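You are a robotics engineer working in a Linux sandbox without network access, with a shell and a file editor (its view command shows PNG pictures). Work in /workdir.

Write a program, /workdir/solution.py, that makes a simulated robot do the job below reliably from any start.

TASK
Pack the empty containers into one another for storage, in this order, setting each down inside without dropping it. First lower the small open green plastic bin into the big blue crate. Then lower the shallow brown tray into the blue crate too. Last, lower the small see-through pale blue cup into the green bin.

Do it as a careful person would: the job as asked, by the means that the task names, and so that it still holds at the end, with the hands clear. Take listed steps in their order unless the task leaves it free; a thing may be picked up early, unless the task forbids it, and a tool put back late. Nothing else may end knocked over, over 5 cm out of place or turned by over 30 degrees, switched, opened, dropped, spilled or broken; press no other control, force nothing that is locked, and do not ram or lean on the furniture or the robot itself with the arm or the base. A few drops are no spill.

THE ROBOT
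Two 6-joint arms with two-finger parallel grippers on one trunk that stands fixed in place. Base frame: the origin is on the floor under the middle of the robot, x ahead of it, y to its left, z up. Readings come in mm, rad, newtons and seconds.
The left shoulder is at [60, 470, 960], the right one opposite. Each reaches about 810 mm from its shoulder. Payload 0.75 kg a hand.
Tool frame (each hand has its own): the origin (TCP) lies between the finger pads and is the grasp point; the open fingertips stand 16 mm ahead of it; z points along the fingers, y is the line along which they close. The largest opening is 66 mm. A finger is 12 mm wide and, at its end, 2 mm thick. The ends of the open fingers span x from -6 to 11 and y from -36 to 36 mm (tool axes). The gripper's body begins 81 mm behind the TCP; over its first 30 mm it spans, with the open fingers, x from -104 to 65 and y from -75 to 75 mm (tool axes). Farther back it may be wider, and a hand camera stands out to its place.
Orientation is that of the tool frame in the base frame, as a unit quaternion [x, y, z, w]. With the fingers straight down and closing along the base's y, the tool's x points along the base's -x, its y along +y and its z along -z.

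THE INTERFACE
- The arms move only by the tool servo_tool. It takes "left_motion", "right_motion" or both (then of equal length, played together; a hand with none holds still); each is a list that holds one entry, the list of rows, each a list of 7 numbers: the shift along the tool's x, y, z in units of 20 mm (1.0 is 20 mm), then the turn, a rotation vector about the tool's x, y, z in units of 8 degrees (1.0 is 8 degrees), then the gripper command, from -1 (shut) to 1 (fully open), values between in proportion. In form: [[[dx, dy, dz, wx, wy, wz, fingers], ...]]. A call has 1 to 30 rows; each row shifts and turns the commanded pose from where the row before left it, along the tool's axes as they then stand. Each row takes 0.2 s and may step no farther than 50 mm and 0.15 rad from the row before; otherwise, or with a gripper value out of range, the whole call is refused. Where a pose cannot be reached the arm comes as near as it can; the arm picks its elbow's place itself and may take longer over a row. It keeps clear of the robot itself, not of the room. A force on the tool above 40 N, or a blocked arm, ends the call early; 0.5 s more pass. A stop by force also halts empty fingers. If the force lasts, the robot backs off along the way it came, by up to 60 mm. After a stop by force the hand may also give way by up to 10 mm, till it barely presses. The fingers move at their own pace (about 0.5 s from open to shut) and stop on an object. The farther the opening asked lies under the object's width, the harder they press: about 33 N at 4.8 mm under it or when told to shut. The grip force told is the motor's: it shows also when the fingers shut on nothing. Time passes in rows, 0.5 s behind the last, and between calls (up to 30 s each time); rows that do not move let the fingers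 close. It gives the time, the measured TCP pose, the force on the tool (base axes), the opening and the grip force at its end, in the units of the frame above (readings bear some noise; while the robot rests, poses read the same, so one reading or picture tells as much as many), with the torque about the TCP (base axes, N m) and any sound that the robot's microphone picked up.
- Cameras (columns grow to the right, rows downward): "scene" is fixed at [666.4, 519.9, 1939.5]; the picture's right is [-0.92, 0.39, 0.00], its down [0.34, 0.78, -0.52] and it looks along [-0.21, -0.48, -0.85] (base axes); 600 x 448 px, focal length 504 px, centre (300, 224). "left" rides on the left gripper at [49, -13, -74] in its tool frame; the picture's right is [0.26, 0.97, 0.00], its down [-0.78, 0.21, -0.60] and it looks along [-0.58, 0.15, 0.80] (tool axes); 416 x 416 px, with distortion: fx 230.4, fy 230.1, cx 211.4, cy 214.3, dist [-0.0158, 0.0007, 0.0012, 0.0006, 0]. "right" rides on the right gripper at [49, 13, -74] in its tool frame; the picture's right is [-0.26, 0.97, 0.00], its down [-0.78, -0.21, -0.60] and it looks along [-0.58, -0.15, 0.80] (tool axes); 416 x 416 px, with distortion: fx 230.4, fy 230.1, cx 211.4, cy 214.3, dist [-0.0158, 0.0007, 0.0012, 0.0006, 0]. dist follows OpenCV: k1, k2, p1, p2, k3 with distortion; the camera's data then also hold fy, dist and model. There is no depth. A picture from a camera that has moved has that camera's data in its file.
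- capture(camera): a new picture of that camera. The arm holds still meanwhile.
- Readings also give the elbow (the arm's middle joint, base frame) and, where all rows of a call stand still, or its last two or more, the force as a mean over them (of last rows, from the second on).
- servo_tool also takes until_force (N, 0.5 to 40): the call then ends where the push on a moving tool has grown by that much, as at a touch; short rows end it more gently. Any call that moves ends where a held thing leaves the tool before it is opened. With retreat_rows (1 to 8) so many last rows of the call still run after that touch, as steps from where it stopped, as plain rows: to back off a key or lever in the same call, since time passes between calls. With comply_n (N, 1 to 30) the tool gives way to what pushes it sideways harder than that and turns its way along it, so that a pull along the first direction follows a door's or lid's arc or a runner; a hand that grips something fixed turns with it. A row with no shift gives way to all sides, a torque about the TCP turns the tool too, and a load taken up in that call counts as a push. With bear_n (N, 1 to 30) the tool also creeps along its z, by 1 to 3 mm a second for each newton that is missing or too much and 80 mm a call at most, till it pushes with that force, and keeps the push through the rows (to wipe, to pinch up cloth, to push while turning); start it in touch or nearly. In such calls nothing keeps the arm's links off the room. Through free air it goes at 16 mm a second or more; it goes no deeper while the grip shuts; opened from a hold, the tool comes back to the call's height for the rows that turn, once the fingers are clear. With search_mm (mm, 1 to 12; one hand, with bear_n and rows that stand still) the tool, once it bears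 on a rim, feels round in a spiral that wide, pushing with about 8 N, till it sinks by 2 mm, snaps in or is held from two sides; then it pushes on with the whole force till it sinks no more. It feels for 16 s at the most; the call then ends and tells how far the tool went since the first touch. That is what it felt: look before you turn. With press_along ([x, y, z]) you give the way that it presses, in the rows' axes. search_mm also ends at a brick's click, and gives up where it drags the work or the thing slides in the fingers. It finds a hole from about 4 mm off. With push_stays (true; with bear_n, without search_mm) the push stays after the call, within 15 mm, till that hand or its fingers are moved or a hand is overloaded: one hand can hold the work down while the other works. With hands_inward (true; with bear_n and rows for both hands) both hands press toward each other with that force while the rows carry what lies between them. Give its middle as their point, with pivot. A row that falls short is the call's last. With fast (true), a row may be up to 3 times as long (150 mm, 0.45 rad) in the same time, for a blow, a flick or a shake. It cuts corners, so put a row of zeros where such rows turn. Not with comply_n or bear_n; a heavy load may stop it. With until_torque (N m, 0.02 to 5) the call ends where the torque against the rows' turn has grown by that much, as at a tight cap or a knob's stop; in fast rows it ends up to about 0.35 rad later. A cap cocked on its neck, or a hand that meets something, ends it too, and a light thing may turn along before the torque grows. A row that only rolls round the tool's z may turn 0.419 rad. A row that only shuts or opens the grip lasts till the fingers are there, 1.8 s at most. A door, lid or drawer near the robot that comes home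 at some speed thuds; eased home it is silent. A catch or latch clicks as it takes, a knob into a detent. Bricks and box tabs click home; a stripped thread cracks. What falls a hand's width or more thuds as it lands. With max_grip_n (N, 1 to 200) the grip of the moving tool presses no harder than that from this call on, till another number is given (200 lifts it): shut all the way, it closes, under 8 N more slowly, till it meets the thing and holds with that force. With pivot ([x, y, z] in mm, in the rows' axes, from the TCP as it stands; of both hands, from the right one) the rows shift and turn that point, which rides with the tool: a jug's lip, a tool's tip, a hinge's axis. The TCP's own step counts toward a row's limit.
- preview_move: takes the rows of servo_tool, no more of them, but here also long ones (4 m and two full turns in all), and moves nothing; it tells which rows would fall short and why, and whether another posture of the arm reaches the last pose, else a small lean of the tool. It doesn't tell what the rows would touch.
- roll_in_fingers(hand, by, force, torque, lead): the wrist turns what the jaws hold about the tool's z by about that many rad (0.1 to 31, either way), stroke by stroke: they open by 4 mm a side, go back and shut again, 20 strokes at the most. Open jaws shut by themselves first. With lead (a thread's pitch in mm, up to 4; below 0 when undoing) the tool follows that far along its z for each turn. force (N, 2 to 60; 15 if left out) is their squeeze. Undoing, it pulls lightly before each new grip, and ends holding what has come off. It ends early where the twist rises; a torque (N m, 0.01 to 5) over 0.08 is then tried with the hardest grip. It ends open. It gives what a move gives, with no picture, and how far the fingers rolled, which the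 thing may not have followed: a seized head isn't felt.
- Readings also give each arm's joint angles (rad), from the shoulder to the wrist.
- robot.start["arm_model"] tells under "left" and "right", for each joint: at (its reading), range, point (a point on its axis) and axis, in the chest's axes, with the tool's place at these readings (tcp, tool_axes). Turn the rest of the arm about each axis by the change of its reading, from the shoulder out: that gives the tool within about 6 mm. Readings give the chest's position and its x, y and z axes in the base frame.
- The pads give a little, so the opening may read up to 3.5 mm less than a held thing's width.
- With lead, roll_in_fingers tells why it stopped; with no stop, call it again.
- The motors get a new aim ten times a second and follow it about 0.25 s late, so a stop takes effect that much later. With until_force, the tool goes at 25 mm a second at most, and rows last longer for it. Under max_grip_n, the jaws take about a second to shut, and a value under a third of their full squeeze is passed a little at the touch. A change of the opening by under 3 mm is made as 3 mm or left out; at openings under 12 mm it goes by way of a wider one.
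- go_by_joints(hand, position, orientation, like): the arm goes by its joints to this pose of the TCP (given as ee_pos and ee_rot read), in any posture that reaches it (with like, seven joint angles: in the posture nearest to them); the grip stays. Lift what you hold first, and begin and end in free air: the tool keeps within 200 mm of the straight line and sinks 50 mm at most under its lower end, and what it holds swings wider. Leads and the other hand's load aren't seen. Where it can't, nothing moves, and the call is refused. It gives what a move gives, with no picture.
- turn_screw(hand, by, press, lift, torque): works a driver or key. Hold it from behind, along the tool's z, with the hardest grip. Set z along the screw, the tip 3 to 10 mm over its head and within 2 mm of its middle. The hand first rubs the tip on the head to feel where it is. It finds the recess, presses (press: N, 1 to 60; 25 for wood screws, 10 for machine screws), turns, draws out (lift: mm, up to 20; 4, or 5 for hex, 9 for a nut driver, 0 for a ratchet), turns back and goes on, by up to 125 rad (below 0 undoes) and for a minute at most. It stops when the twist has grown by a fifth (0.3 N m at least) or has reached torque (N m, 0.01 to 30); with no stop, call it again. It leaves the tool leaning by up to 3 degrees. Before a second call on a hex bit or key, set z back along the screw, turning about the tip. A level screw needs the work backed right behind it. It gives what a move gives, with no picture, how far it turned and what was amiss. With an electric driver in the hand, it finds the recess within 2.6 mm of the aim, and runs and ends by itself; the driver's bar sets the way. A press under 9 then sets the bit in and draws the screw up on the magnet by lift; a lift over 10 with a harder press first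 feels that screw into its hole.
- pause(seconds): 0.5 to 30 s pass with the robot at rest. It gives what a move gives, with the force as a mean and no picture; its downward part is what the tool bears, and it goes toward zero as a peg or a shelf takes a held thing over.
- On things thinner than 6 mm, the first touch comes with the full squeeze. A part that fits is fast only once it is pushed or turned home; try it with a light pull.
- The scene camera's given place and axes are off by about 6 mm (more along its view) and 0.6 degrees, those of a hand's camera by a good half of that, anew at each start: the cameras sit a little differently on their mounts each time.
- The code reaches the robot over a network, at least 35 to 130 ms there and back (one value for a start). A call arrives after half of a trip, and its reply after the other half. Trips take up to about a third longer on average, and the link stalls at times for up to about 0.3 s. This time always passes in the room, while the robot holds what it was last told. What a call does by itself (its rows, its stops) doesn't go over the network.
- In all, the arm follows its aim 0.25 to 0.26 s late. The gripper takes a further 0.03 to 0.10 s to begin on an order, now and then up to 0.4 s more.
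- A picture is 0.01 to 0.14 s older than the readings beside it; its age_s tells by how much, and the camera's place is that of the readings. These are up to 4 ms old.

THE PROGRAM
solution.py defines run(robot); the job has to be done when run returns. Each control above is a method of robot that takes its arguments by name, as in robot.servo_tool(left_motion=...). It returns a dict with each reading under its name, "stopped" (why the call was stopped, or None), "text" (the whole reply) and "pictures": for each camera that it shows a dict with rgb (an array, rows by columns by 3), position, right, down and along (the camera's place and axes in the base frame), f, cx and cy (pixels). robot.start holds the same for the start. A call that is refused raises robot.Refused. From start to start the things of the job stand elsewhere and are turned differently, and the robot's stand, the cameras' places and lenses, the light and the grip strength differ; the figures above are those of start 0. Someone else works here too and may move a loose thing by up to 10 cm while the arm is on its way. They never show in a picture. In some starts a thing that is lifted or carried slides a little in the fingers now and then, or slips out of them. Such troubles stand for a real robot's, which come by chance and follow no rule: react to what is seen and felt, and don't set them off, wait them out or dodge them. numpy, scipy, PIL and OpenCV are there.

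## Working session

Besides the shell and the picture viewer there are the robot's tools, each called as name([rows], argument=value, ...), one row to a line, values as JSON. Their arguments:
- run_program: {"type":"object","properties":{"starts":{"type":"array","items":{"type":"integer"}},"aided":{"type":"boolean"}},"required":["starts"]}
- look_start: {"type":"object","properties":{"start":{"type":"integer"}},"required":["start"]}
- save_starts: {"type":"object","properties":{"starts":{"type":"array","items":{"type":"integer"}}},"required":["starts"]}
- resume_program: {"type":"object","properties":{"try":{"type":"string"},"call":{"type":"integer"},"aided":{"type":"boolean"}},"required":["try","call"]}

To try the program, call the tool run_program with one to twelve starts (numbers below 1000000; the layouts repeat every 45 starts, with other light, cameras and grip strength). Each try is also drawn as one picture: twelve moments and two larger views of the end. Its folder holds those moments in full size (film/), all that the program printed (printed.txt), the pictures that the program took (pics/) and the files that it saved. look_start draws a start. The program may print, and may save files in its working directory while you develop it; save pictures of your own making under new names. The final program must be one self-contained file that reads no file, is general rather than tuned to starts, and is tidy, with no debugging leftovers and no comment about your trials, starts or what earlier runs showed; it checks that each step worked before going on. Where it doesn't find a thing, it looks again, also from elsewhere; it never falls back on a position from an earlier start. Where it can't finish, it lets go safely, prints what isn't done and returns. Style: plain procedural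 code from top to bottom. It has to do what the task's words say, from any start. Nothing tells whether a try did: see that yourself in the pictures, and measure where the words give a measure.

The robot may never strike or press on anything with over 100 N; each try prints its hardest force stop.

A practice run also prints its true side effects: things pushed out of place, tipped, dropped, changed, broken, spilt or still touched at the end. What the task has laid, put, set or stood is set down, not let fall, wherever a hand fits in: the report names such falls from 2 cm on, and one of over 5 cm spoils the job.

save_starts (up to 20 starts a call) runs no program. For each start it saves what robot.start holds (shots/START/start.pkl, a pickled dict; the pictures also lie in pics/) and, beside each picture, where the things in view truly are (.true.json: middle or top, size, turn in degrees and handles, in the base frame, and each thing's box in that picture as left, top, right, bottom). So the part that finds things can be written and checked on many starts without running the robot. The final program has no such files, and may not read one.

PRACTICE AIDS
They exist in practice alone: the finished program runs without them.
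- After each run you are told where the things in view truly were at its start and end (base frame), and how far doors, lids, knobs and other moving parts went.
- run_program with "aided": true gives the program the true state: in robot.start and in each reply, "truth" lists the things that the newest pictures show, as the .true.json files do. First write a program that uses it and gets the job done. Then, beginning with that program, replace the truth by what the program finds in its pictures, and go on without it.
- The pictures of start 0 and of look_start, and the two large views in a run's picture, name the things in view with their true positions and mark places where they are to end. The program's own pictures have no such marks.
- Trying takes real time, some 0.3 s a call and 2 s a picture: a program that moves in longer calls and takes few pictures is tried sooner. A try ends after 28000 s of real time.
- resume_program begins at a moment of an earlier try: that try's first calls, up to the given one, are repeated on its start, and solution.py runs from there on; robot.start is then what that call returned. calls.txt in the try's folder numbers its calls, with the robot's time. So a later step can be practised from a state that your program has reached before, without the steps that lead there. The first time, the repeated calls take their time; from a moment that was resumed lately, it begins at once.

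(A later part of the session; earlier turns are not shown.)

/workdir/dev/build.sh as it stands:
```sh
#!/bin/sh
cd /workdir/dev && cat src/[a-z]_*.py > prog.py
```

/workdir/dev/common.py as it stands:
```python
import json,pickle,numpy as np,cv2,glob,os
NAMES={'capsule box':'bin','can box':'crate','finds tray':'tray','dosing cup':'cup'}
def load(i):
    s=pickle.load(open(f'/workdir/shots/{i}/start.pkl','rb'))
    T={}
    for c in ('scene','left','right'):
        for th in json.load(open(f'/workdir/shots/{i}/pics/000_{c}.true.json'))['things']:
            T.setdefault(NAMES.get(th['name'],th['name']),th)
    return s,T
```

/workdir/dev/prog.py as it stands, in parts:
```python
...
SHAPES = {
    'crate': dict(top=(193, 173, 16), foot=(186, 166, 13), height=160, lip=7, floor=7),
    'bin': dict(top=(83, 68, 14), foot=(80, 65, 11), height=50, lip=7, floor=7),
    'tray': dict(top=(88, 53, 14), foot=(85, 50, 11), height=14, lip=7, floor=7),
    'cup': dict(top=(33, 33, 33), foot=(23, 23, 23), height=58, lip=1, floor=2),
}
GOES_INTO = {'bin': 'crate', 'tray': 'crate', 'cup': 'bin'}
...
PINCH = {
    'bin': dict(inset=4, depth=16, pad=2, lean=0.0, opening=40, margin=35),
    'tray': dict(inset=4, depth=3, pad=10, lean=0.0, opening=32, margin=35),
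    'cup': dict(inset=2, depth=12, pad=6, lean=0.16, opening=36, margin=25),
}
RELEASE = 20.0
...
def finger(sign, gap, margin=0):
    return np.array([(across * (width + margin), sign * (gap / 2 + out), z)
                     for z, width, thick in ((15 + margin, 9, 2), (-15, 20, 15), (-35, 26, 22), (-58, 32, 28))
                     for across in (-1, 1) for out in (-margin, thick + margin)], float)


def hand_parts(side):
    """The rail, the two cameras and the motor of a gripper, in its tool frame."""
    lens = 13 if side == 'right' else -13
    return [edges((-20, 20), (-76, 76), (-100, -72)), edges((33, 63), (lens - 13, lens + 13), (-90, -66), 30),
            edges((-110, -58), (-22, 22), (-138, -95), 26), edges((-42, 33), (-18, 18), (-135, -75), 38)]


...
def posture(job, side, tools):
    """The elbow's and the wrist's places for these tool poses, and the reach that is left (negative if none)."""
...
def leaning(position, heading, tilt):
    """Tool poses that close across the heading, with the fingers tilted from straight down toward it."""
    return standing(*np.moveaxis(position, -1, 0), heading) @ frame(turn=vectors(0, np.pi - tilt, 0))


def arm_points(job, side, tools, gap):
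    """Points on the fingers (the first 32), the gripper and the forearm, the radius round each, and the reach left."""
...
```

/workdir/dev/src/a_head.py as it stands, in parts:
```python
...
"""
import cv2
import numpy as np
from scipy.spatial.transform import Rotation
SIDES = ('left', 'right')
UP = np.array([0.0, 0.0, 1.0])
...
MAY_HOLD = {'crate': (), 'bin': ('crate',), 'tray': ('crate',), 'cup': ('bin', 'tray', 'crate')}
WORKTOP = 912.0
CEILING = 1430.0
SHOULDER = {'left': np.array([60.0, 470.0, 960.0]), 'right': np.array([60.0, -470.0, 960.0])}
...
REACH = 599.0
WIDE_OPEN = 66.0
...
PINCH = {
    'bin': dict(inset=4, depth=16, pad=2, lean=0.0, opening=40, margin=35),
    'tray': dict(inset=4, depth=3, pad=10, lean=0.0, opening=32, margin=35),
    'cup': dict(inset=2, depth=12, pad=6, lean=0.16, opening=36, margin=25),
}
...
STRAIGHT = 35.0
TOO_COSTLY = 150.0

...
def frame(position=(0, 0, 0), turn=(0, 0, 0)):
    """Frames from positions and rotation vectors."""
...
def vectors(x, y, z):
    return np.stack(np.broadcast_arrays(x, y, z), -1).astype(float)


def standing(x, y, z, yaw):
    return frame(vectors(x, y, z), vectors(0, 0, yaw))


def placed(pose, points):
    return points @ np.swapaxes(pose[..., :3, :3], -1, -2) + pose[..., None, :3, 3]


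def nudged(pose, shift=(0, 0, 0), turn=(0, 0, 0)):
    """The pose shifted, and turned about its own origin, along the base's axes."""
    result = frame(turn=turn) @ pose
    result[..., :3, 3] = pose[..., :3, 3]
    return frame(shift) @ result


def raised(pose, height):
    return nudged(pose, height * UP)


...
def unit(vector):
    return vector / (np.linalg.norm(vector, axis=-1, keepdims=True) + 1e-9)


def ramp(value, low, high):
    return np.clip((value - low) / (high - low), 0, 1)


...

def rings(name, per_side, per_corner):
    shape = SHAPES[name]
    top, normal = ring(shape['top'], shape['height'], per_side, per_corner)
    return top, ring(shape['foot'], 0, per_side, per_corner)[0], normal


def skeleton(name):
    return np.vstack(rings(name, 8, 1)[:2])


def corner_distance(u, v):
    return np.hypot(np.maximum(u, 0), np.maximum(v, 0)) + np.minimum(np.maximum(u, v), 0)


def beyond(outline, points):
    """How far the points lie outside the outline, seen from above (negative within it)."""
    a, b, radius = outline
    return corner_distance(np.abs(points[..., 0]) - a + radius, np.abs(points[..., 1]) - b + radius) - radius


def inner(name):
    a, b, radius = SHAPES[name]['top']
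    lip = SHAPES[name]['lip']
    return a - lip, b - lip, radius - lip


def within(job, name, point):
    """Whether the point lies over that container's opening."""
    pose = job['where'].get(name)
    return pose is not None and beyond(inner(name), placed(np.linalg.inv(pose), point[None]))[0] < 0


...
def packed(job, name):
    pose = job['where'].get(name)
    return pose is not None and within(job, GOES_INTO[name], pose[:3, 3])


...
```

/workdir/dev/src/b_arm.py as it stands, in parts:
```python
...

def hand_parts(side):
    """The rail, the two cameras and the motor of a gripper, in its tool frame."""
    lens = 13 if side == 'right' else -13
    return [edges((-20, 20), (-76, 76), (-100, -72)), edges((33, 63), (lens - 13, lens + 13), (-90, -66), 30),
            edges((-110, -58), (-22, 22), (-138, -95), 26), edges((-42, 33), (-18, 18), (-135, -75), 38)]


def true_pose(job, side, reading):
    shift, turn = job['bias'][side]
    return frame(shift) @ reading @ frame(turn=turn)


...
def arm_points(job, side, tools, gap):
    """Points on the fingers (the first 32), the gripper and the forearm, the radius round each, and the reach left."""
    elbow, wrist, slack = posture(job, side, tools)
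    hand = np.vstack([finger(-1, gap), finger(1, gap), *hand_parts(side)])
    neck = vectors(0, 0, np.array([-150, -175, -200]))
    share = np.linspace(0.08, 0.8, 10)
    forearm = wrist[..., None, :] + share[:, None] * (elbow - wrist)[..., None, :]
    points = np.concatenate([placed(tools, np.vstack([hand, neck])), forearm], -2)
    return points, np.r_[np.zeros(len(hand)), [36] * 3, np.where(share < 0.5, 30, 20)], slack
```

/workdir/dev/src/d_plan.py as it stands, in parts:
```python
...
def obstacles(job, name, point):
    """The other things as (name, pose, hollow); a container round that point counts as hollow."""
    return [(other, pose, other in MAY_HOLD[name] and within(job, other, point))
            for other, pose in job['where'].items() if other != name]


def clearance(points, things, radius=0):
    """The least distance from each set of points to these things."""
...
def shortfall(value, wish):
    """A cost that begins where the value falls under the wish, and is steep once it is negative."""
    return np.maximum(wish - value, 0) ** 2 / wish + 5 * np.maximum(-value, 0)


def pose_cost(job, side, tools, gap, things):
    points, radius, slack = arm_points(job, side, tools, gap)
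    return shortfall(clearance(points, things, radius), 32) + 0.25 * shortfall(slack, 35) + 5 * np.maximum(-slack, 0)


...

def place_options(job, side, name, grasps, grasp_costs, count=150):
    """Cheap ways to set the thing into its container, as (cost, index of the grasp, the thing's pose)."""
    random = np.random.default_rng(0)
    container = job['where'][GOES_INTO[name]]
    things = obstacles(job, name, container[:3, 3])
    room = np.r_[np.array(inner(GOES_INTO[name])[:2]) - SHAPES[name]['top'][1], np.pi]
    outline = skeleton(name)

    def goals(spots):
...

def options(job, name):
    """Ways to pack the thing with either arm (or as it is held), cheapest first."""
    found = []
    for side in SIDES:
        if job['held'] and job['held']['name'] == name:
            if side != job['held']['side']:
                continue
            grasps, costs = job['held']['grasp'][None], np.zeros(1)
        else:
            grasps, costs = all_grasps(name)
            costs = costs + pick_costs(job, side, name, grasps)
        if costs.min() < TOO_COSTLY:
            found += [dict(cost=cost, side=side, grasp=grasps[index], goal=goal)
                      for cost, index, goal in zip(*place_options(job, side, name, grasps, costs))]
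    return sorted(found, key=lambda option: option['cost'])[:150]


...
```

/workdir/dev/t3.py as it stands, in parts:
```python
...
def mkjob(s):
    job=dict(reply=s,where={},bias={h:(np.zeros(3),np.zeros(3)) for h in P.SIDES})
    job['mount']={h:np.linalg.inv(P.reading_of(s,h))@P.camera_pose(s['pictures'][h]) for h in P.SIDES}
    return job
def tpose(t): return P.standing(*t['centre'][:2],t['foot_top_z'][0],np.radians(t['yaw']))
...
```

View /workdir/shots/23/pics/000_scene.png

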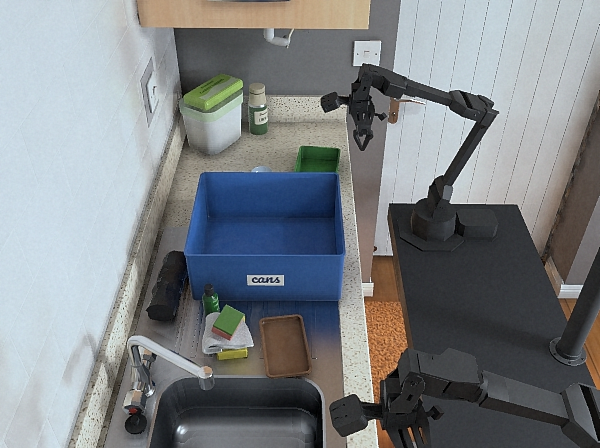

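```bash
cd /workdir/dev/src && python - <<'EOF'
s=open('d_plan.py').read()
a=s.index('def place_options'); b=s.index('def options')
s=s[:a]+'''def place_options(job, side, name, grasps, grasp_costs):
    """Cheap ways to set the thing into its container, as costs, indices of grasps and the thing's poses."""
    random = np.random.default_rng(0)
    container = job['where'][GOES_INTO[name]]
    things = obstacles(job, name, container[:3, 3])
    usable = np.flatnonzero(grasp_costs <= grasp_costs.min() + 40)
    # A spot is the TCP's place and heading in the container; this leads from there to the thing, for each grasp.
    headings = np.arctan2(-grasps[:, 0, 1], grasps[:, 1, 1])
    back = np.linalg.inv(standing(grasps[:, 0, 3], grasps[:, 1, 3], 0, headings))

    def goals(index, spots):
        return container @ standing(*spots[:, :2].T, SHAPES[GOES_INTO[name]]['floor'], spots[:, 2]) @ back[index]

    def cost(index, spots):
        poses = goals(index, spots)
        room = clearance(placed(poses, skeleton(name)), things)
        return (grasp_costs[index] + 1.5 * shortfall(room, PINCH[name]['margin'])
                + pose_cost(job, side, poses @ grasps[index], RELEASE, things))

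    limits = np.r_[inner(GOES_INTO[name])[:2], np.pi]
    index, spots = random.choice(usable, 30000), random.uniform(-limits, limits, (30000, 3))
    slack = posture(job, side, goals(index, spots) @ grasps[index])[2]
    keep = np.argsort(-np.minimum(slack, -15), kind='stable')[:2500]
    index, spots = index[keep], spots[keep]
    costs = cost(index, spots)
    for attempt in range(60):
        keep = np.argsort(costs)[:max(150, int(900 * 0.92**attempt))]
        index, spots, costs = index[keep], spots[keep], costs[keep]
        size = random.uniform(0, 1, (len(keep), 1)) * 0.97**attempt
        new_spots = spots + random.normal(size=spots.shape) * (30, 30, 0.4) * size
        new_index = np.where(random.uniform(size=len(keep)) < 0.3, random.choice(usable, len(keep)), index)
        new_costs = cost(new_index, new_spots)
        better = new_costs < costs
        index[better], spots[better], costs[better] = new_index[better], new_spots[better], new_costs[better]
    return costs, index, goals(index, spots)


'''+s[b:]
open('d_plan.py','w').write(s)
EOF
cd ..; ./build.sh
export OMP_NUM_THREADS=1; time python t6.py 0 2 4 7 8 14 > o1.txt & python t6.py 18 23 28 30 31 32 > o2.txt; wait; cat o1.txt o2.txt; cat > t7.py <<'EOF'
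from t3 import *
for i in (2,4,18):
    s,T=load(i); job=mkjob(s); job['held']=None; job['where']={n:tpose(T[n]) for n in P.SHAPES if n in T}
    print(T['crate']['centre'],T['crate']['yaw'])
    for o in P.options(job,'bin')[:60:12]:
        tool=o['goal']@o['grasp']; th=P.obstacles(job,'bin',o['goal'][:3,3]); pts,rad,sl=P.arm_points(job,'right',tool,20)
        c=P.clearance(pts[:,None],th,rad[:,None]); k=np.argsort(c)[:3]
        print(round(o['cost']),tool[:3,3],np.degrees([np.arctan2(-tool[0,1],tool[1,1]),np.arccos(-tool[2,2])]),round(float(sl)),c[k],P.placed(np.linalg.inv(tool),pts[k]).round().tolist())
EOF
python t7.py
```

```text
 0 | bR c  3 th 30 pk 31/ 17 pl 33/ 45/ 33 sl 13 w 1314 t 37 | tL c 23 th 10 pk 99/ 99 pl 15/ 22/ 11 sl -0 w 1324 t 36 | cR c  9 th 31 pk 83/ 83 pl 27/ 24/ 24 sl  6 w 1318 t 45 2s
 2 | bR c 40 th 25 pk 99/ 76 pl  3/ 29/ -4 sl -2 w 1324 t 46 | tL c 13 th 10 pk 24/ 24 pl 22/ 22/ 22 sl 12 w 1322 t 20 | cR c 19 th 36 pk 28/ 28 pl 16/ 31/ 16 sl  0 w 1309 t 54 2s
 4 | bR c 39 th 30 pk 69/ 69 pl  7/ 28/  2 sl -0 w 1315 t 53 | tL c 16 th 20 pk 89/ 66 pl 14/ 25/ 14 sl 13 w 1333 t 25 | cR c 21 th 36 pk 30/ 30 pl 16/ 29/ 16 sl -0 w 1289 t 56 2s
 7 | bR c  4 th 30 pk 99/ 47 pl 32/ 44/ 32 sl 12 w 1314 t 41 | tL c 23 th  0 pk 99/ 81 pl 15/ 17/ 15 sl 12 w 1353 t 42 | cR c 12 th 31 pk 35/ 35 pl 22/ 22/ 22 sl 12 w 1310 t 44 2s
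 8 | bR c  4 th 10 pk 52/ 52 pl 32/ 32/ 19 sl  5 w 1372 t 77 | tL c 17 th 25 pk 99/ 46 pl 27/ 28/ 24 sl 13 w 1336 t 37 | cR c  1 th  9 pk 50/ 50 pl 32/ 25/ 25 sl 12 w 1355 t 16 2s
14 | bR c 48 th 15 pk 68/ 68 pl  2/ 26/ -7 sl -0 w 1341 t 36 | tL c  1 th  0 pk 81/ 81 pl 37/ 31/ 23 sl 13 w 1326 t 11 | cR c 13 th 31 pk 54/ 54 pl 21/ 29/ 21 sl  4 w 1307 t 51 2s
18 | bR c 51 th 20 pk 64/ 64 pl -0/ 32/ -9 sl -1 w 1328 t 37 | tL c  3 th  0 pk 34/ 14 pl 30/ 27/ 24 sl 12 w 1326 t 13 | cR c 17 th 36 pk 99/ 99 pl 16/ 31/ 16 sl  4 w 1307 t 53 2s
23 | bR c  2 th 20 pk 99/ 68 pl 58/ 35/ 35 sl 12 w 1333 t 23 | tR c 67 th 25 pk -3/ -3 pl 30/ 33/ 22 sl -0 w 1330 t 41 | cR c  4 th 18 pk 79/ 79 pl 30/ 26/ 26 sl 13 w 1343 t 31 3s
28 | bR c 29 th 15 pk 66/ 66 pl 13/ 24/  2 sl -0 w 1333 t 38 | tL c  9 th  0 pk 50/ 45 pl 30/ 28/ 26 sl  8 w 1358 t 13 | cR c 10 th 31 pk 93/ 93 pl 23/ 28/ 23 sl  4 w 1320 t 50 2s
30 | bR c 20 th 25 pk 27/ 27 pl 27/ 32/ 26 sl  2 w 1328 t 39 | tL c  2 th 15 pk 79/ 65 pl 31/ 37/ 29 sl 13 w 1319 t 23 | cR c 10 th 31 pk 64/ 64 pl 21/ 27/ 21 sl 10 w 1327 t 45 2s
31 | bR c  6 th 35 pk 81/ 81 pl 33/ 54/ 33 sl 13 w 1316 t 41 | tL c 21 th 15 pk 99/ 56 pl 17/ 33/ 14 sl -0 w 1318 t 37 | cR c 11 th 31 pk 41/ 41 pl 27/ 23/ 23 sl  8 w 1324 t 46 2s
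32 | bR c  2 th  5 pk 99/ 78 pl 31/ 34/ 23 sl 12 w 1352 t 24 | tL c 13 th  5 pk 55/ 55 pl 21/ 25/ 21 sl  2 w 1326 t 28 | cR c  1 th  9 pk 99/ 99 pl 28/ 24/ 24 sl 11 w 1351 t 17 2s
[568.0, 82.0, 994.0] 5.0
26 [497.2  26.  956.7] [67.7 30. ] 6 [12.2 14.4 15.4] [[20.0, 76.0, -100.0], [121.0, 55.0, -256.0], [0.0, 0.0, -150.0]]
31 [498.8  30.3 956.7] [61.5 30. ] 6 [12.  13.6 15.6] [[20.0, 76.0, -100.0], [126.0, 37.0, -259.0], [210.0, 62.0, -298.0]]
34 [520.7  20.1 956.6] [26. 35.] 10 [10.8 11.1 11.5] [[110.0, -61.0, -270.0], [20.0, -76.0, -100.0], [-0.0, 0.0, -175.0]]
36 [504.9 -10.  956.7] [ 0.9 30. ] 1 [4.9 5.4 5.9] [[142.0, -188.0, -246.0], [-20.0, -76.0, -72.0], [-20.0, -76.0, -86.0]]
38 [494.9  41.5 956.6] [71.4 35. ] 10 [10.5 11.1 11.7] [[20.0, 76.0, -100.0], [109.0, 63.0, -270.0], [0.0, 0.0, -175.0]]
[562.0, 87.0, 994.0] 1.0
27 [485.   35.8 956.7] [70.5 30. ] 6 [11.7 12.5 13.3] [[0.0, 0.0, -150.0], [0.0, 0.0, -175.0], [20.0, 76.0, -100.0]]
33 [475.4  54.1 956.6] [78.4 35. ] 8 [8.7 8.9 9. ] [[20.0, 76.0, -100.0], [0.0, 0.0, -175.0], [104.0, 76.0, -264.0]]
34 [493.7  58.9 956.5] [61.8 40. ] 21 [7.6 7.8 8.2] [[34.0, 11.0, -231.0], [17.0, 6.0, -215.0], [0.0, -0.0, -175.0]]
36 [490.9  36.7 956.7] [61.1 30. ] 7 [14.6 14.6 16.4] [[126.0, 33.0, -260.0], [20.0, 76.0, -100.0], [105.0, 28.0, -250.0]]
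37 [465.9  52.8 956.6] [85.2 35. ] 8 [6.2 6.5 7. ] [[20.0, 76.0, -100.0], [0.0, -0.0, -175.0], [20.0, 76.0, -86.0]]
[566.0, 83.0, 994.0] -177.0
24 [513.6  25.9 956.6] [28.3 35. ] 12 [11.5 11.6 12.4] [[20.0, -76.0, -100.0], [0.0, 0.0, -175.0], [111.0, -56.0, -273.0]]
30 [526.8  29.7 956.5] [36. 40.] 21 [7.7 7.9 8.8] [[20.0, -76.0, -100.0], [34.0, -11.0, -231.0], [51.0, -17.0, -247.0]]
33 [526.5  24.4 956.6] [31.9 35. ] 7 [7.4 8.1 9.4] [[20.0, -76.0, -100.0], [117.0, -44.0, -272.0], [97.0, -36.0, -260.0]]
36 [474.   40.  956.7] [82.3 30. ] 0 [4.4 4.8 6.1] [[181.0, 142.0, -268.0], [20.0, 76.0, -100.0], [20.0, 76.0, -86.0]]
39 [532.9  28.6 956.5] [33.9 40. ] 17 [7.3 7.3 7.3] [[52.0, -19.0, -246.0], [20.0, -76.0, -100.0], [35.0, -13.0, -230.0]]
real	0m14.087s
user	0m13.706s
sys	0m0.247s
```

```bash
cd /workdir/dev/src && cat > d_plan.py <<'EOF'


# ---------------------------------------------------------------- choosing grasps, places and ways

def obstacles(job, name, point):
    """The other things as (name, pose, hollow); a container round that point counts as hollow."""
    return [(other, pose, other in MAY_HOLD[name] and within(job, other, point))
            for other, pose in job['where'].items() if other != name]


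def clearance(points, things, radius=0):
    """The least distance from each set of points to these things."""
    least = np.full(points.shape[:-2], 200.0)
    for name, pose, hollow in things:
        local = placed(np.linalg.inv(pose), points)
        aside = -beyond(inner(name), local) if hollow else beyond(SHAPES[name]['top'], local)
        least = np.minimum(least, (corner_distance(aside, local[..., 2] - SHAPES[name]['height']) - radius).min(-1))
    return least


def shortfall(value, wish):
    """A cost that is nought at the wished value, 60 at zero, and rises on steeply below that."""
    return 60 * ramp(value, wish, 0) ** 3 + 8 * np.maximum(-value, 0)


def arm_cost(job, side, tools, gap, things):
    points, radius, slack = arm_points(job, side, tools, gap)
    return (shortfall(clearance(points, things, radius), 36) + 0.06 * shortfall(slack, 40) + 6 * np.maximum(-slack, 0)
            + shortfall(CEILING - (points[..., 2] + radius).max(-1), 60))


def minimise(cost, tries, steps, most, fewest, rounds):
    """Let the best tries wander downhill, each by itself; gives those that are left and their costs, best first."""
    random = np.random.default_rng(0)
    costs = cost(tries)
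    for done in np.linspace(0, 1, rounds):
        keep = np.argsort(costs)[:int(most * (fewest / most) ** done)]
        tries, costs = tries[keep], costs[keep]
        size = random.uniform(0, 1 - 0.7 * done, (len(keep), 1)) * (random.uniform(size=tries.shape) < 0.6)
        others = tries + random.normal(size=tries.shape) * size * steps
        other_costs = cost(others)
        better = other_costs < costs
        tries[better], costs[better] = others[better], other_costs[better]
    order = np.argsort(costs)
    return tries[order], costs[order]


def all_grasps(name):
    """Tool poses that pinch a wall, in the thing's frame, by wall, place along it and tilt, with a cost for each."""
    a, b, _ = SHAPES[name]['top']
    walls = 24 if name == 'cup' else 4
    way, offset, tilt = np.meshgrid(np.arange(2 * walls), [0] if name == 'cup' else np.linspace(-1, 1, 7),
                                    np.arange(0, 46, 3), indexing='ij')
    wall, pinch = way // 2, PINCH[name]
    offset = offset * (np.where(wall % 2, a, b) - 38)
    contact = vectors(np.where(wall % 2, b, a) - pinch['inset'], offset, SHAPES[name]['height'] - pinch['depth'])
    tools = nudged(leaning(contact, (way % 2 - 0.5) * np.pi, np.radians(tilt)), turn=(0, pinch['lean'], 0))
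    tools = standing(0, 0, 0, wall * 2 * np.pi / walls) @ tools @ frame(-pinch['pad'] * UP)
    return tools, 0.06 * np.abs(offset) + 0.1 * tilt + 0.5 * np.maximum(tilt - 33, 0)


def pick_costs(job, side, name, grasps):
    """The cost of taking the thing by each grasp where it stands."""
    pose = job['where'][name]
    tools = pose @ grasps
    points, radius, _ = arm_points(job, side, tools, PINCH[name]['opening'])
    cost = arm_cost(job, side, tools, PINCH[name]['opening'], obstacles(job, name, pose[:3, 3]))
    cost += shortfall(clearance(points[..., 32:, :], [(name, pose, False)], radius[32:]), 16)
    if not within(job, 'crate', pose[:3, 3]):
        # Other things may stand close by on the worktop, so the hand should overhang toward the robot only.
        out = np.minimum(beyond(SHAPES[name]['top'], placed(np.linalg.inv(pose), points)),
                         points[..., 0] - pose[0, 3] + 60) + radius
        height = points[..., 2] - radius - WORKTOP
        overhang = np.maximum(np.minimum(out - 10, 110 - height), np.minimum(out - 80, 230 - height))
        cost += 0.2 * np.maximum(overhang.max(-1), 0)
    return cost


def place_options(job, side, name, grasps, grasp_costs):
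    """Cheap ways to set the thing into its container by one of these grasps."""
    container = job['where'][GOES_INTO[name]]
    things = obstacles(job, name, container[:3, 3])
    headings = np.arctan2(-grasps[..., 0, 1], grasps[..., 1, 1])
    tool_to_thing = np.linalg.inv(standing(grasps[..., 0, 3], grasps[..., 1, 3], 0, headings))

    def unpack(tries):
        """A try is a grasp's three indices, then the TCP's place and heading in the container."""
        index = tuple(np.clip(tries[:, :3].round().astype(int), 0, np.array(grasp_costs.shape) - 1).T)
        spot = standing(*tries[:, 3:5].T, SHAPES[GOES_INTO[name]]['floor'], tries[:, 5])
        return index, container @ spot @ tool_to_thing[index]

    def cost(tries):
        index, goals = unpack(tries)
        return (grasp_costs[index] + arm_cost(job, side, goals @ grasps[index], RELEASE, things)
                + shortfall(clearance(placed(goals, skeleton(name)), things), PINCH[name]['margin']))

    random = np.random.default_rng(0)
    limits = np.r_[inner(GOES_INTO[name])[:2], np.pi]
    tries = np.c_[random.choice(np.argwhere(grasp_costs <= grasp_costs.min() + 40), 30000),
                  random.uniform(-limits, limits, (30000, 3))]
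    index, goals = unpack(tries)
    slack = posture(job, side, goals @ grasps[index])[2]
    tries = tries[np.argsort(-np.minimum(slack, -15), kind='stable')[:3000]]
    tries, costs = minimise(cost, tries, (0, 2, 2, 25, 25, 0.3), 800, 150, 90)
    index, goals = unpack(tries)
    return [dict(cost=cost, side=side, grasp=grasp, goal=goal) for cost, grasp, goal in zip(costs, grasps[index], goals)]


def options(job, name):
    """Ways to pack the thing with either arm, or as it is held, cheapest first."""
    held = job['held']
    if held and held['name'] == name:
        return place_options(job, held['side'], name, held['grasp'][None, None, None], np.zeros((1, 1, 1)))
    found = []
    grasps, grasp_costs = all_grasps(name)
    for side in SIDES:
        costs = grasp_costs + pick_costs(job, side, name, grasps)
        if costs.min() < TOO_COSTLY:
            found += place_options(job, side, name, grasps, costs)
    return sorted(found, key=lambda option: option['cost'])[:150]


def choose(job, name):
    """The best way to pack the thing; the bin has to leave room for the tray."""
    found = options(job, name)
    if found and name == 'bin' and 'tray' in job['where'] and not packed(job, 'tray'):
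        later = options(dict(job, where={key: job['where'][key] for key in ('crate', 'tray')}), 'tray')
        if later:
            costs = np.array([option['cost'] for option in later])
            trays = placed(np.array([option['goal'] for option in later]), skeleton('tray'))
            hands = np.array([arm_points(job, option['side'], option['goal'] @ option['grasp'], RELEASE)[0]
                              for option in later])
            for option in found:
                standing_bin = [('bin', option['goal'], False)]
                option['later'] = np.min(costs + shortfall(clearance(trays, standing_bin), 25)
                                         + shortfall(clearance(hands, standing_bin), 20))
    return min(found, key=lambda option: option['cost'] + option.get('later', 0), default=None)


def headroom(job, side, tools, load):
    """How far the hand and its load lie above the height at which they pass safely over the crate."""
    points = np.vstack([finger(1, WIDE_OPEN), finger(-1, WIDE_OPEN), *hand_parts(side), load])
    return placed(tools, points)[..., 2].min(-1) - job['where']['crate'][2, 3] - SHAPES['crate']['height'] - 30


def way_up(job, side, tool, gap, load, things):
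    """Poses that lead from here to above the crate's rim: nearly straight up at first, then as the reach allows."""
    def ways(tries):
        """A try holds the slope and the curve of a sideways shift and of a lean."""
        slope, curve = tries[:, None, :4], tries[:, None, 4:]
        rise = -headroom(job, side, nudged(tool, turn=vectors(*(slope + curve)[:, 0, 2:].T, 0) / 250), load)
        heights = np.linspace(STRAIGHT, np.maximum(rise, STRAIGHT + 5), 7).T
        share = (heights / heights[:, -1:])[..., None]
        aside = np.moveaxis(share * slope + share**2 * curve, -1, 0)
        return nudged(tool, vectors(*aside[:2], heights), vectors(*aside[2:], 0) / 250), np.linalg.norm(aside, axis=0)

    def cost(tries):
        tools, aside = ways(tries)
        costs = arm_cost(job, side, tools, gap, things)
        if len(load):
            costs += shortfall(clearance(placed(tools, load), things), 30)
        return costs.max(1) + costs.mean(1) + 0.5 * aside[:, 0] + 0.02 * aside[:, -1]

    tries = np.random.default_rng(0).normal(size=(200, 8)) * np.linspace(0, 50, 200)[:, None]
    return [tool, *ways(minimise(cost, tries, 30, 40, 8, 90)[0][:1])[0][0]]


def in_reach(job, side, tool):
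    """The pose, drawn toward the shoulder by as much as the arm falls short of it."""
    for _ in range(3):
        out = posture(job, side, tool)[1] - SHOULDER[side]
        tool = nudged(tool, -unit(out * (1, 1, 0)) * np.clip(np.linalg.norm(out) - REACH, 0, 40))
    return tool


def way_across(job, side, start, end, load):
    """Poses that swing the tool round its shoulder from one high pose to another, above the crate's rim."""
    def coordinates(tool):
        out = tool[:3, 3] - SHOULDER[side]
        azimuth = np.arctan2(out[1], out[0])
        axes = standing(0, 0, 0, -azimuth) @ tool
        tilt = unit(np.cross(-UP, axes[:3, 2])) * np.arccos(np.clip(-axes[2, 2], -1, 1))
        across = (frame(turn=-tilt) @ axes)[:3, 1]
        return np.r_[np.hypot(*out[:2]), azimuth, tool[2, 3], np.arctan2(-across[0], across[1]), tilt]

    def pose(radius, azimuth, z, heading, *tilt):
        tool = nudged(leaning(vectors(radius, 0, z), heading, 0), turn=tilt)
        return standing(*SHOULDER[side][:2], 0, azimuth) @ tool

    first, last = coordinates(start), coordinates(end)
    count = int(np.ceil(np.abs((last - first) * (1, 450, 1, 200, 200, 200, 200)).max() / 25))
    way = [pose(*(first + share * (last - first))) for share in np.linspace(0, 1, count + 1)[1:-1]]
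    return [in_reach(job, side, raised(tool, max(-headroom(job, side, tool, load), 0))) for tool in way] + [end]
EOF
python - <<'EOF'
s=open('a_head.py').read()
s=s.replace('''    result = frame(turn=turn) @ pose
    result[..., :3, 3] = pose[..., :3, 3]
''','''    result = frame(turn=turn) @ pose
    result[..., :3, 3] = pose[..., :3, 3]
''').replace("opening=40, margin=35","opening=40, margin=40").replace("opening=32, margin=35","opening=32, margin=40").replace("opening=36, margin=25","opening=36, margin=30").replace("TOO_COSTLY = 150.0","TOO_COSTLY = 200.0")
open('a_head.py','w').write(s)
EOF
cd ..; ./build.sh
export OMP_NUM_THREADS=1; time python t6.py 0 2 4 7 8 14 > o1.txt & python t6.py 18 23 28 30 31 32 > o2.txt; wait; cat o1.txt o2.txt
```

```text
 0 | bR c  3 th 30 pk 31/ 17 pl 34/ 46/ 34 sl 23 w 1314 t 31 | tL c 17 th 12 pk 99/ 99 pl 19/ 21/ 17 sl  1 w 1323 t 35 | cR c  7 th 31 pk 83/ 83 pl 29/ 28/ 28 sl  9 w 1319 t 50 7s
 2 | bR c 43 th 30 pk 30/ 30 pl  8/ 33/  8 sl  1 w 1345 t 83 | tL c 14 th  0 pk 80/ 72 pl 28/ 23/ 23 sl  5 w 1346 t 18 | cR c 20 th 37 pk 29/ 29 pl 17/ 26/ 17 sl  1 w 1303 t 53 7s
 4 | bR c 48 th 27 pk 69/ 69 pl  5/ 40/  5 sl  1 w 1321 t 80 | tL c 24 th 15 pk 99/ 66 pl 18/ 20/ 18 sl -0 w 1336 t 24 | cR c 17 th 34 pk 35/ 35 pl 19/ 25/ 19 sl  2 w 1291 t 58 7s
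 7 | bR c  4 th 24 pk 87/ 47 pl 34/ 37/ 26 sl 10 w 1322 t 40 | tL c 15 th  9 pk 73/ 73 pl 18/ 22/ 18 sl 12 w 1339 t 25 | cR c 10 th 34 pk 38/ 35 pl 29/ 25/ 25 sl  2 w 1314 t 49 7s
 8 | bR c  1 th 12 pk 33/ 33 pl 38/ 41/ 37 sl 26 w 1336 t 24 | tL c 19 th 24 pk 99/ 46 pl 17/ 26/ 17 sl  1 w 1335 t 60 | cR c  3 th 13 pk 34/ 34 pl 37/ 31/ 31 sl 21 w 1340 t 26 7s
14 | bR c 24 th 24 pk 61/ 61 pl 15/ 37/ 15 sl  0 w 1336 t 67 | tL c  5 th  0 pk 81/ 81 pl 30/ 24/ 24 sl 18 w 1327 t 12 | cR c 13 th 34 pk 38/ 38 pl 21/ 29/ 21 sl  2 w 1300 t 52 7s
18 | bR c 39 th 30 pk 76/ 74 pl  7/ 26/  7 sl  0 w 1313 t 70 | tL c  6 th  0 pk 29/ 14 pl 29/ 24/ 24 sl  4 w 1326 t 27 | cR c 21 th 37 pk 99/ 99 pl 16/ 28/ 16 sl  1 w 1293 t 53 7s
23 | bR c  2 th 15 pk 99/ 68 pl 65/ 41/ 41 sl 19 w 1336 t 19 | tR c 71 th 24 pk  0/  0 pl 28/ 31/ 26 sl  3 w 1339 t 38 | cR c  3 th 15 pk 73/ 73 pl 31/ 29/ 29 sl  8 w 1340 t 29 9s
28 | bR c 10 th 27 pk 77/ 77 pl 22/ 37/ 22 sl  2 w 1318 t 53 | tL c  6 th  0 pk 47/ 47 pl 27/ 26/ 24 sl  6 w 1350 t 42 | cR c  9 th 34 pk 98/ 98 pl 25/ 28/ 25 sl  5 w 1315 t 53 8s
30 | bR c 12 th 18 pk 35/ 35 pl 29/ 39/ 26 sl  2 w 1355 t 36 | tL c 11 th  0 pk 99/ 65 pl 30/ 24/ 23 sl  6 w 1349 t 25 | cR c  7 th 31 pk 55/ 55 pl 28/ 26/ 26 sl  7 w 1326 t 47 9s
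31 | bR c  1 th 12 pk 99/ 99 pl 52/ 48/ 32 sl 14 w 1338 t 22 | tL c 27 th 21 pk 87/ 56 pl 16/ 20/ 16 sl  1 w 1326 t 54 | cR c  7 th 28 pk 29/ 29 pl 34/ 29/ 29 sl 21 w 1318 t 37 8s
32 | bR c  2 th  0 pk 99/ 78 pl 38/ 33/ 25 sl 11 w 1352 t 34 | tL c  7 th  6 pk 57/ 57 pl 25/ 26/ 24 sl  2 w 1326 t 34 | cR c  1 th  9 pk 99/ 99 pl 30/ 26/ 26 sl 10 w 1344 t 27 8s
real	0m41.503s
user	0m40.409s
sys	0m0.662s
```

```bash
cd /workdir/dev; cat > t7.py <<'EOF'
from t3 import *
def show(job,n,o):
    tool=o['goal']@o['grasp']; th=P.obstacles(job,n,o['goal'][:3,3]); pts,rad,sl=P.arm_points(job,o['side'],tool,20)
    c=P.clearance(pts[:,None],th,rad[:,None]); k=np.argsort(c)[:3]
    g=np.linalg.inv(job['where']['crate'])@o['goal']
    print(n,round(o['cost']),round(o.get('later',-1)),'tcp',tool[:3,3],np.degrees([np.arctan2(-tool[0,1],tool[1,1]),np.arccos(-tool[2,2])]),round(float(sl)),c[k],'obj',(o['goal']-job['where']['crate'])[:2,3],round(np.degrees(np.arctan2(o['goal'][1,0],o['goal'][0,0]))%180),P.clearance(P.placed(o['goal'],P.skeleton(n)),th).round())
for i in (2,4,18):
    s,T=load(i); job=mkjob(s); job['held']=None; job['where']={n:tpose(T[n]) for n in P.SHAPES if n in T}
    print(T['crate']['centre'],T['crate']['yaw'],T['bin']['centre'],T['bin']['yaw'])
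    for o in P.options(job,'bin')[:40:8]: show(job,'bin',o)
    o=P.choose(job,'bin'); show(job,'bin',o)
EOF
python t7.py
```

```text
[568.0, 82.0, 994.0] 5.0 [447.0, -314.0, 935.0] -158.0
bin 27 -1 tcp [495.4  28.2 956.7] [70.7 30. ] 4 [11.8 12.  12.6] obj [  3.  -31.5] 71 36.0
bin 29 -1 tcp [505.3  23.2 956.7] [32.9 30. ] 6 [13.5 14.2 15.4] obj [-58.9  19.9] 33 29.0
bin 32 -1 tcp [520.5  29.6 956.6] [35.4 36. ] 12 [11.4 11.9 12.4] obj [-67.8  30.1] 125 26.0
bin 33 -1 tcp [518.7  26.5 956.7] [40.9 33. ] 8 [11.7 11.7 13.1] obj [-56.4  23.1] 41 30.0
bin 35 -1 tcp [512.8  10.7 956.7] [19.3 33. ] 10 [ 7.8  8.6 10.4] obj [-70.8   6.9] 109 33.0
bin 43 161 tcp [477.7  24.1 956.7] [88.4 30. ] 2 [7.6 7.8 8.1] obj [-11.3 -59.1] 178 33.0
[562.0, 87.0, 994.0] 1.0 [402.0, -314.0, 935.0] -92.0
bin 25 -1 tcp [491.8  44.4 956.7] [62. 33.] 10 [13.9 14.1 14.7] obj [  8. -32.] 62 34.0
bin 28 -1 tcp [487.   46.  956.7] [67.9 33. ] 9 [12.4 12.6 12.7] obj [  1.6 -22.4] 68 46.0
bin 30 -1 tcp [479.7  29.1 956.8] [74.3 27. ] 2 [11.3 11.4 11.7] obj [-12.3 -45.5] 74 26.0
bin 32 -1 tcp [482.   31.2 956.8] [68.4 27. ] 3 [10.6 13.  13. ] obj [ -3.6 -36.7] 68 32.0
bin 33 -1 tcp [469.9  28.9 956.8] [83.5 27. ] 1 [9.1 9.3 9.3] obj [-25.  -34.6] 84 42.0
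bin 48 158 tcp [458.6  25.3 956.8] [93.6 27. ] 1 [5.5 6.3 6.6] obj [-24.7 -55.8] 4 40.0
[566.0, 83.0, 994.0] -177.0 [423.0, -273.0, 935.0] 140.0
bin 22 -1 tcp [505.6  29.7 956.7] [34.1 33. ] 11 [14.1 14.7 14.8] obj [-58.2  25.6] 34 29.0
bin 27 -1 tcp [515.4  30.1 956.6] [32.3 36. ] 13 [12.3 12.6 12.9] obj [-58.4  17.9] 32 29.0
bin 29 -1 tcp [500.6  15.9 956.7] [18.8 30. ] 4 [10.8 10.9 11.3] obj [-42.5   8.3] 19 49.0
bin 32 -1 tcp [512.8  33.1 956.6] [36.5 36. ] 15 [13.8 13.9 13.9] obj [-54.2  29. ] 37 32.0
bin 33 -1 tcp [510.5  29.5 956.7] [35.8 33. ] 9 [12.8 13.  14.1] obj [-55.5  25.4] 36 31.0
bin 39 23 tcp [480.6  28.1 956.7] [83.8 30. ] 3 [7.4 9.1 9.4] obj [ -6.8 -62.5] 174 26.0
```

```bash
cd /workdir/dev/src && python - <<'EOF'
s=open('d_plan.py').read()
a=s.index('def place_options'); b=s.index('def headroom')
s=s[:a]+'''def placing(job, side, name, grasps, grasp_costs):
    """The ways for one arm to set the thing into its container by one of these grasps, roughly searched."""
    container = job['where'][GOES_INTO[name]]
    things = obstacles(job, name, container[:3, 3])
    headings = np.arctan2(-grasps[..., 0, 1], grasps[..., 1, 1])
    tool_to_thing = np.linalg.inv(standing(grasps[..., 0, 3], grasps[..., 1, 3], 0, headings))

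    def unpack(tries):
        """A try is a grasp's three indices, then the TCP's place and heading in the container."""
        index = tuple(np.clip(tries[:, :3].round().astype(int), 0, np.array(grasp_costs.shape) - 1).T)
        spot = standing(*tries[:, 3:5].T, SHAPES[GOES_INTO[name]]['floor'], tries[:, 5])
        return grasps[index], container @ spot @ tool_to_thing[index], grasp_costs[index]

    def cost(tries):
        chosen, goals, costs = unpack(tries)
        return (costs + arm_cost(job, side, goals @ chosen, RELEASE, things)
                + shortfall(clearance(placed(goals, skeleton(name)), things), PINCH[name]['margin']))

    random = np.random.default_rng(0)
    limits = np.r_[inner(GOES_INTO[name])[:2], np.pi]
    tries = np.c_[random.choice(np.argwhere(grasp_costs <= grasp_costs.min() + 40), 30000),
                  random.uniform(-limits, limits, (30000, 3))]
    chosen, goals, _ = unpack(tries)
    tries = tries[np.argsort(-np.minimum(posture(job, side, goals @ chosen)[2], -15), kind='stable')[:3000]]
    tries, costs = minimise(cost, tries, PLACE_STEPS, 800, 300, 30)
    return dict(side=side, tries=tries, costs=costs, cost=cost, unpack=unpack)


def best_placing(job, name):
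    """The placing of the arm that is better suited, or of the one that holds the thing."""
    held = job['held']
    if held and held['name'] == name:
        return placing(job, held['side'], name, held['grasp'][None, None, None], np.zeros((1, 1, 1)))
    grasps, grasp_costs = all_grasps(name)
    costs = {side: grasp_costs + pick_costs(job, side, name, grasps) for side in SIDES}
    return min((placing(job, side, name, grasps, costs[side]) for side in SIDES if costs[side].min() < TOO_COSTLY),
               key=lambda found: found['costs'][0], default=None)


def choose(job, name):
    """The arm, the grasp and the place for the thing. The bin's place has to leave room for the tray."""
    first, later = best_placing(job, name), None
    if first is None:
        return None
    if name == 'bin' and 'tray' in job['where'] and not packed(job, 'tray'):
        later = best_placing(dict(job, where={key: job['where'][key] for key in ('crate', 'tray')}), 'tray')

    def cost_of_both(tries):
        standing_bin = [('bin', first['unpack'](tries[:, :6])[1], False)]
        grasps, goals, _ = later['unpack'](tries[:, 6:])
        hand = placed(goals @ grasps, hand_points(later['side'], RELEASE))
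        return (first['cost'](tries[:, :6]) + later['cost'](tries[:, 6:]) + shortfall(clearance(hand, standing_bin), 36)
                + shortfall(clearance(placed(goals, skeleton('tray')), standing_bin), PINCH['tray']['margin']))

    if later:
        random = np.random.default_rng(0)
        pairs = np.c_[random.choice(first['tries'], 4000), random.choice(later['tries'], 4000)]
        best = minimise(cost_of_both, pairs, np.tile(PLACE_STEPS, 2), 500, 25, 260)[0][:1, :6]
    else:
        best = minimise(first['cost'], first['tries'], PLACE_STEPS, 300, 25, 100)[0][:1]
    grasps, goals, _ = first['unpack'](best)
    return dict(side=first['side'], grasp=grasps[0], goal=goals[0], cost=first['cost'](best)[0])


'''+s[b:]
s=s.replace("np.vstack([finger(1, WIDE_OPEN), finger(-1, WIDE_OPEN), *hand_parts(side), load])","np.vstack([hand_points(side, WIDE_OPEN), load])")
s=s.replace("+ 0.02 * aside[:, -1]","+ 0.0004 * aside[:, -1] ** 2")
s=s.replace("(random.uniform(size=tries.shape) < 0.6)","(random.uniform(size=tries.shape) < 0.45)")
open('d_plan.py','w').write(s)
s=open('b_arm.py').read()
s=s.replace("hand = np.vstack([finger(-1, gap), finger(1, gap), *hand_parts(side)])","hand = hand_points(side, gap)")
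s=s.replace('''def true_pose(''','''def hand_points(side, gap):
    return np.vstack([finger(-1, gap), finger(1, gap), *hand_parts(side)])


def true_pose(''').replace("def hand_parts(side):","@cache\ndef hand_parts(side):")
open('b_arm.py','w').write(s)
s=open('a_head.py').read()
s=s.replace("import cv2\n","from functools import cache\n\nimport cv2\n").replace("def rings(","@cache\ndef rings(").replace("TOO_COSTLY","PLACE_STEPS = (0, 2, 2, 25, 25, 0.3)\nTOO_COSTLY")
open('a_head.py','w').write(s)
EOF
cd ..; ./build.sh; python --version
export OMP_NUM_THREADS=1; time python t6.py 0 2 4 7 8 14 > o1.txt & python t6.py 18 23 28 30 31 32 > o2.txt; wait; cat o1.txt o2.txt
```

```text
Python 3.13.15
 0 | bR c  4 th 27 pk 33/ 17 pl 33/ 31/ 31 sl 11 w 1322 t 31 | tL c 10 th 12 pk 99/ 99 pl 20/ 31/ 15 sl  0 w 1322 t 27 | cR c  8 th 34 pk 88/ 88 pl 25/ 27/ 25 sl  7 w 1309 t 47 6s
 2 | bR c 54 th 27 pk 99/ 76 pl  5/ 19/  5 sl -0 w 1321 t 65 | tL c  5 th  6 pk 26/ 26 pl 26/ 27/ 24 sl 15 w 1324 t 13 | cR c 18 th 34 pk 27/ 27 pl 18/ 22/ 18 sl  0 w 1312 t 46 6s
 4 | bR c 50 th 27 pk 69/ 69 pl  7/ 21/  7 sl  0 w 1318 t 54 | tL c 10 th 21 pk 92/ 66 pl 20/ 25/ 20 sl 13 w 1333 t 25 | cR c 18 th 34 pk 35/ 35 pl 18/ 23/ 18 sl  0 w 1299 t 47 6s
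 7 | bR c  6 th 30 pk 99/ 47 pl 27/ 34/ 27 sl 11 w 1314 t 40 | tL c  1 th  6 pk 95/ 81 pl 30/ 32/ 25 sl  7 w 1347 t 23 | cR c 13 th 31 pk 35/ 35 pl 22/ 23/ 22 sl  2 w 1306 t 43 7s
 8 | bR c  5 th 15 pk 29/ 29 pl 25/ 29/ 25 sl 16 w 1333 t 16 | tL c 11 th 18 pk 71/ 46 pl 20/ 25/ 19 sl -0 w 1315 t 35 | cR c  3 th 13 pk 34/ 34 pl 34/ 31/ 31 sl 12 w 1342 t 23 6s
14 | bR c 29 th 30 pk 71/ 71 pl 15/ 30/ 15 sl  0 w 1324 t 52 | tL c  2 th  0 pk 81/ 81 pl 35/ 29/ 27 sl 15 w 1327 t 12 | cR c 12 th 34 pk 38/ 38 pl 23/ 27/ 23 sl  3 w 1302 t 49 6s
18 | bR c 36 th 30 pk 68/ 68 pl  8/ 30/  8 sl  0 w 1313 t 51 | tL c  4 th  0 pk 29/ 14 pl 31/ 26/ 26 sl  9 w 1325 t 12 | cR c 16 th 34 pk 99/ 99 pl 18/ 29/ 18 sl  1 w 1306 t 51 6s
23 | bR c  0 th  0 pk 99/ 68 pl 58/ 36/ 36 sl 11 w 1341 t 11 | tR c 70 th 24 pk  0/  0 pl 32/ 35/ 26 sl -0 w 1332 t 29 | cR c  3 th 13 pk 78/ 78 pl 31/ 30/ 30 sl 11 w 1342 t 25 6s
28 | bR c 12 th 24 pk 73/ 73 pl 22/ 28/ 22 sl  1 w 1322 t 38 | tL c  4 th  3 pk 42/ 42 pl 27/ 29/ 22 sl  1 w 1349 t 36 | cR c  9 th 31 pk 93/ 93 pl 25/ 27/ 25 sl  5 w 1312 t 48 6s
30 | bR c 13 th 21 pk 35/ 35 pl 26/ 32/ 24 sl  0 w 1333 t 36 | tL c  3 th 18 pk 86/ 65 pl 28/ 30/ 28 sl 12 w 1316 t 27 | cR c  8 th 34 pk 60/ 60 pl 27/ 26/ 26 sl  6 w 1322 t 45 7s
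31 | bR c  3 th 30 pk 97/ 97 pl 30/ 36/ 30 sl  9 w 1320 t 37 | tL c 13 th 21 pk 99/ 56 pl 21/ 35/ 18 sl  0 w 1311 t 35 | cR c 10 th 34 pk 40/ 40 pl 29/ 26/ 26 sl  6 w 1318 t 45 6s
32 | bR c  3 th 21 pk 99/ 78 pl 35/ 32/ 24 sl  8 w 1332 t 29 | tL c  4 th 21 pk 79/ 79 pl 25/ 35/ 23 sl  3 w 1316 t 33 | cR c  6 th 31 pk 99/ 99 pl 29/ 27/ 27 sl  8 w 1326 t 43 6s
real	0m38.935s
user	0m37.638s
sys	0m0.869s
```

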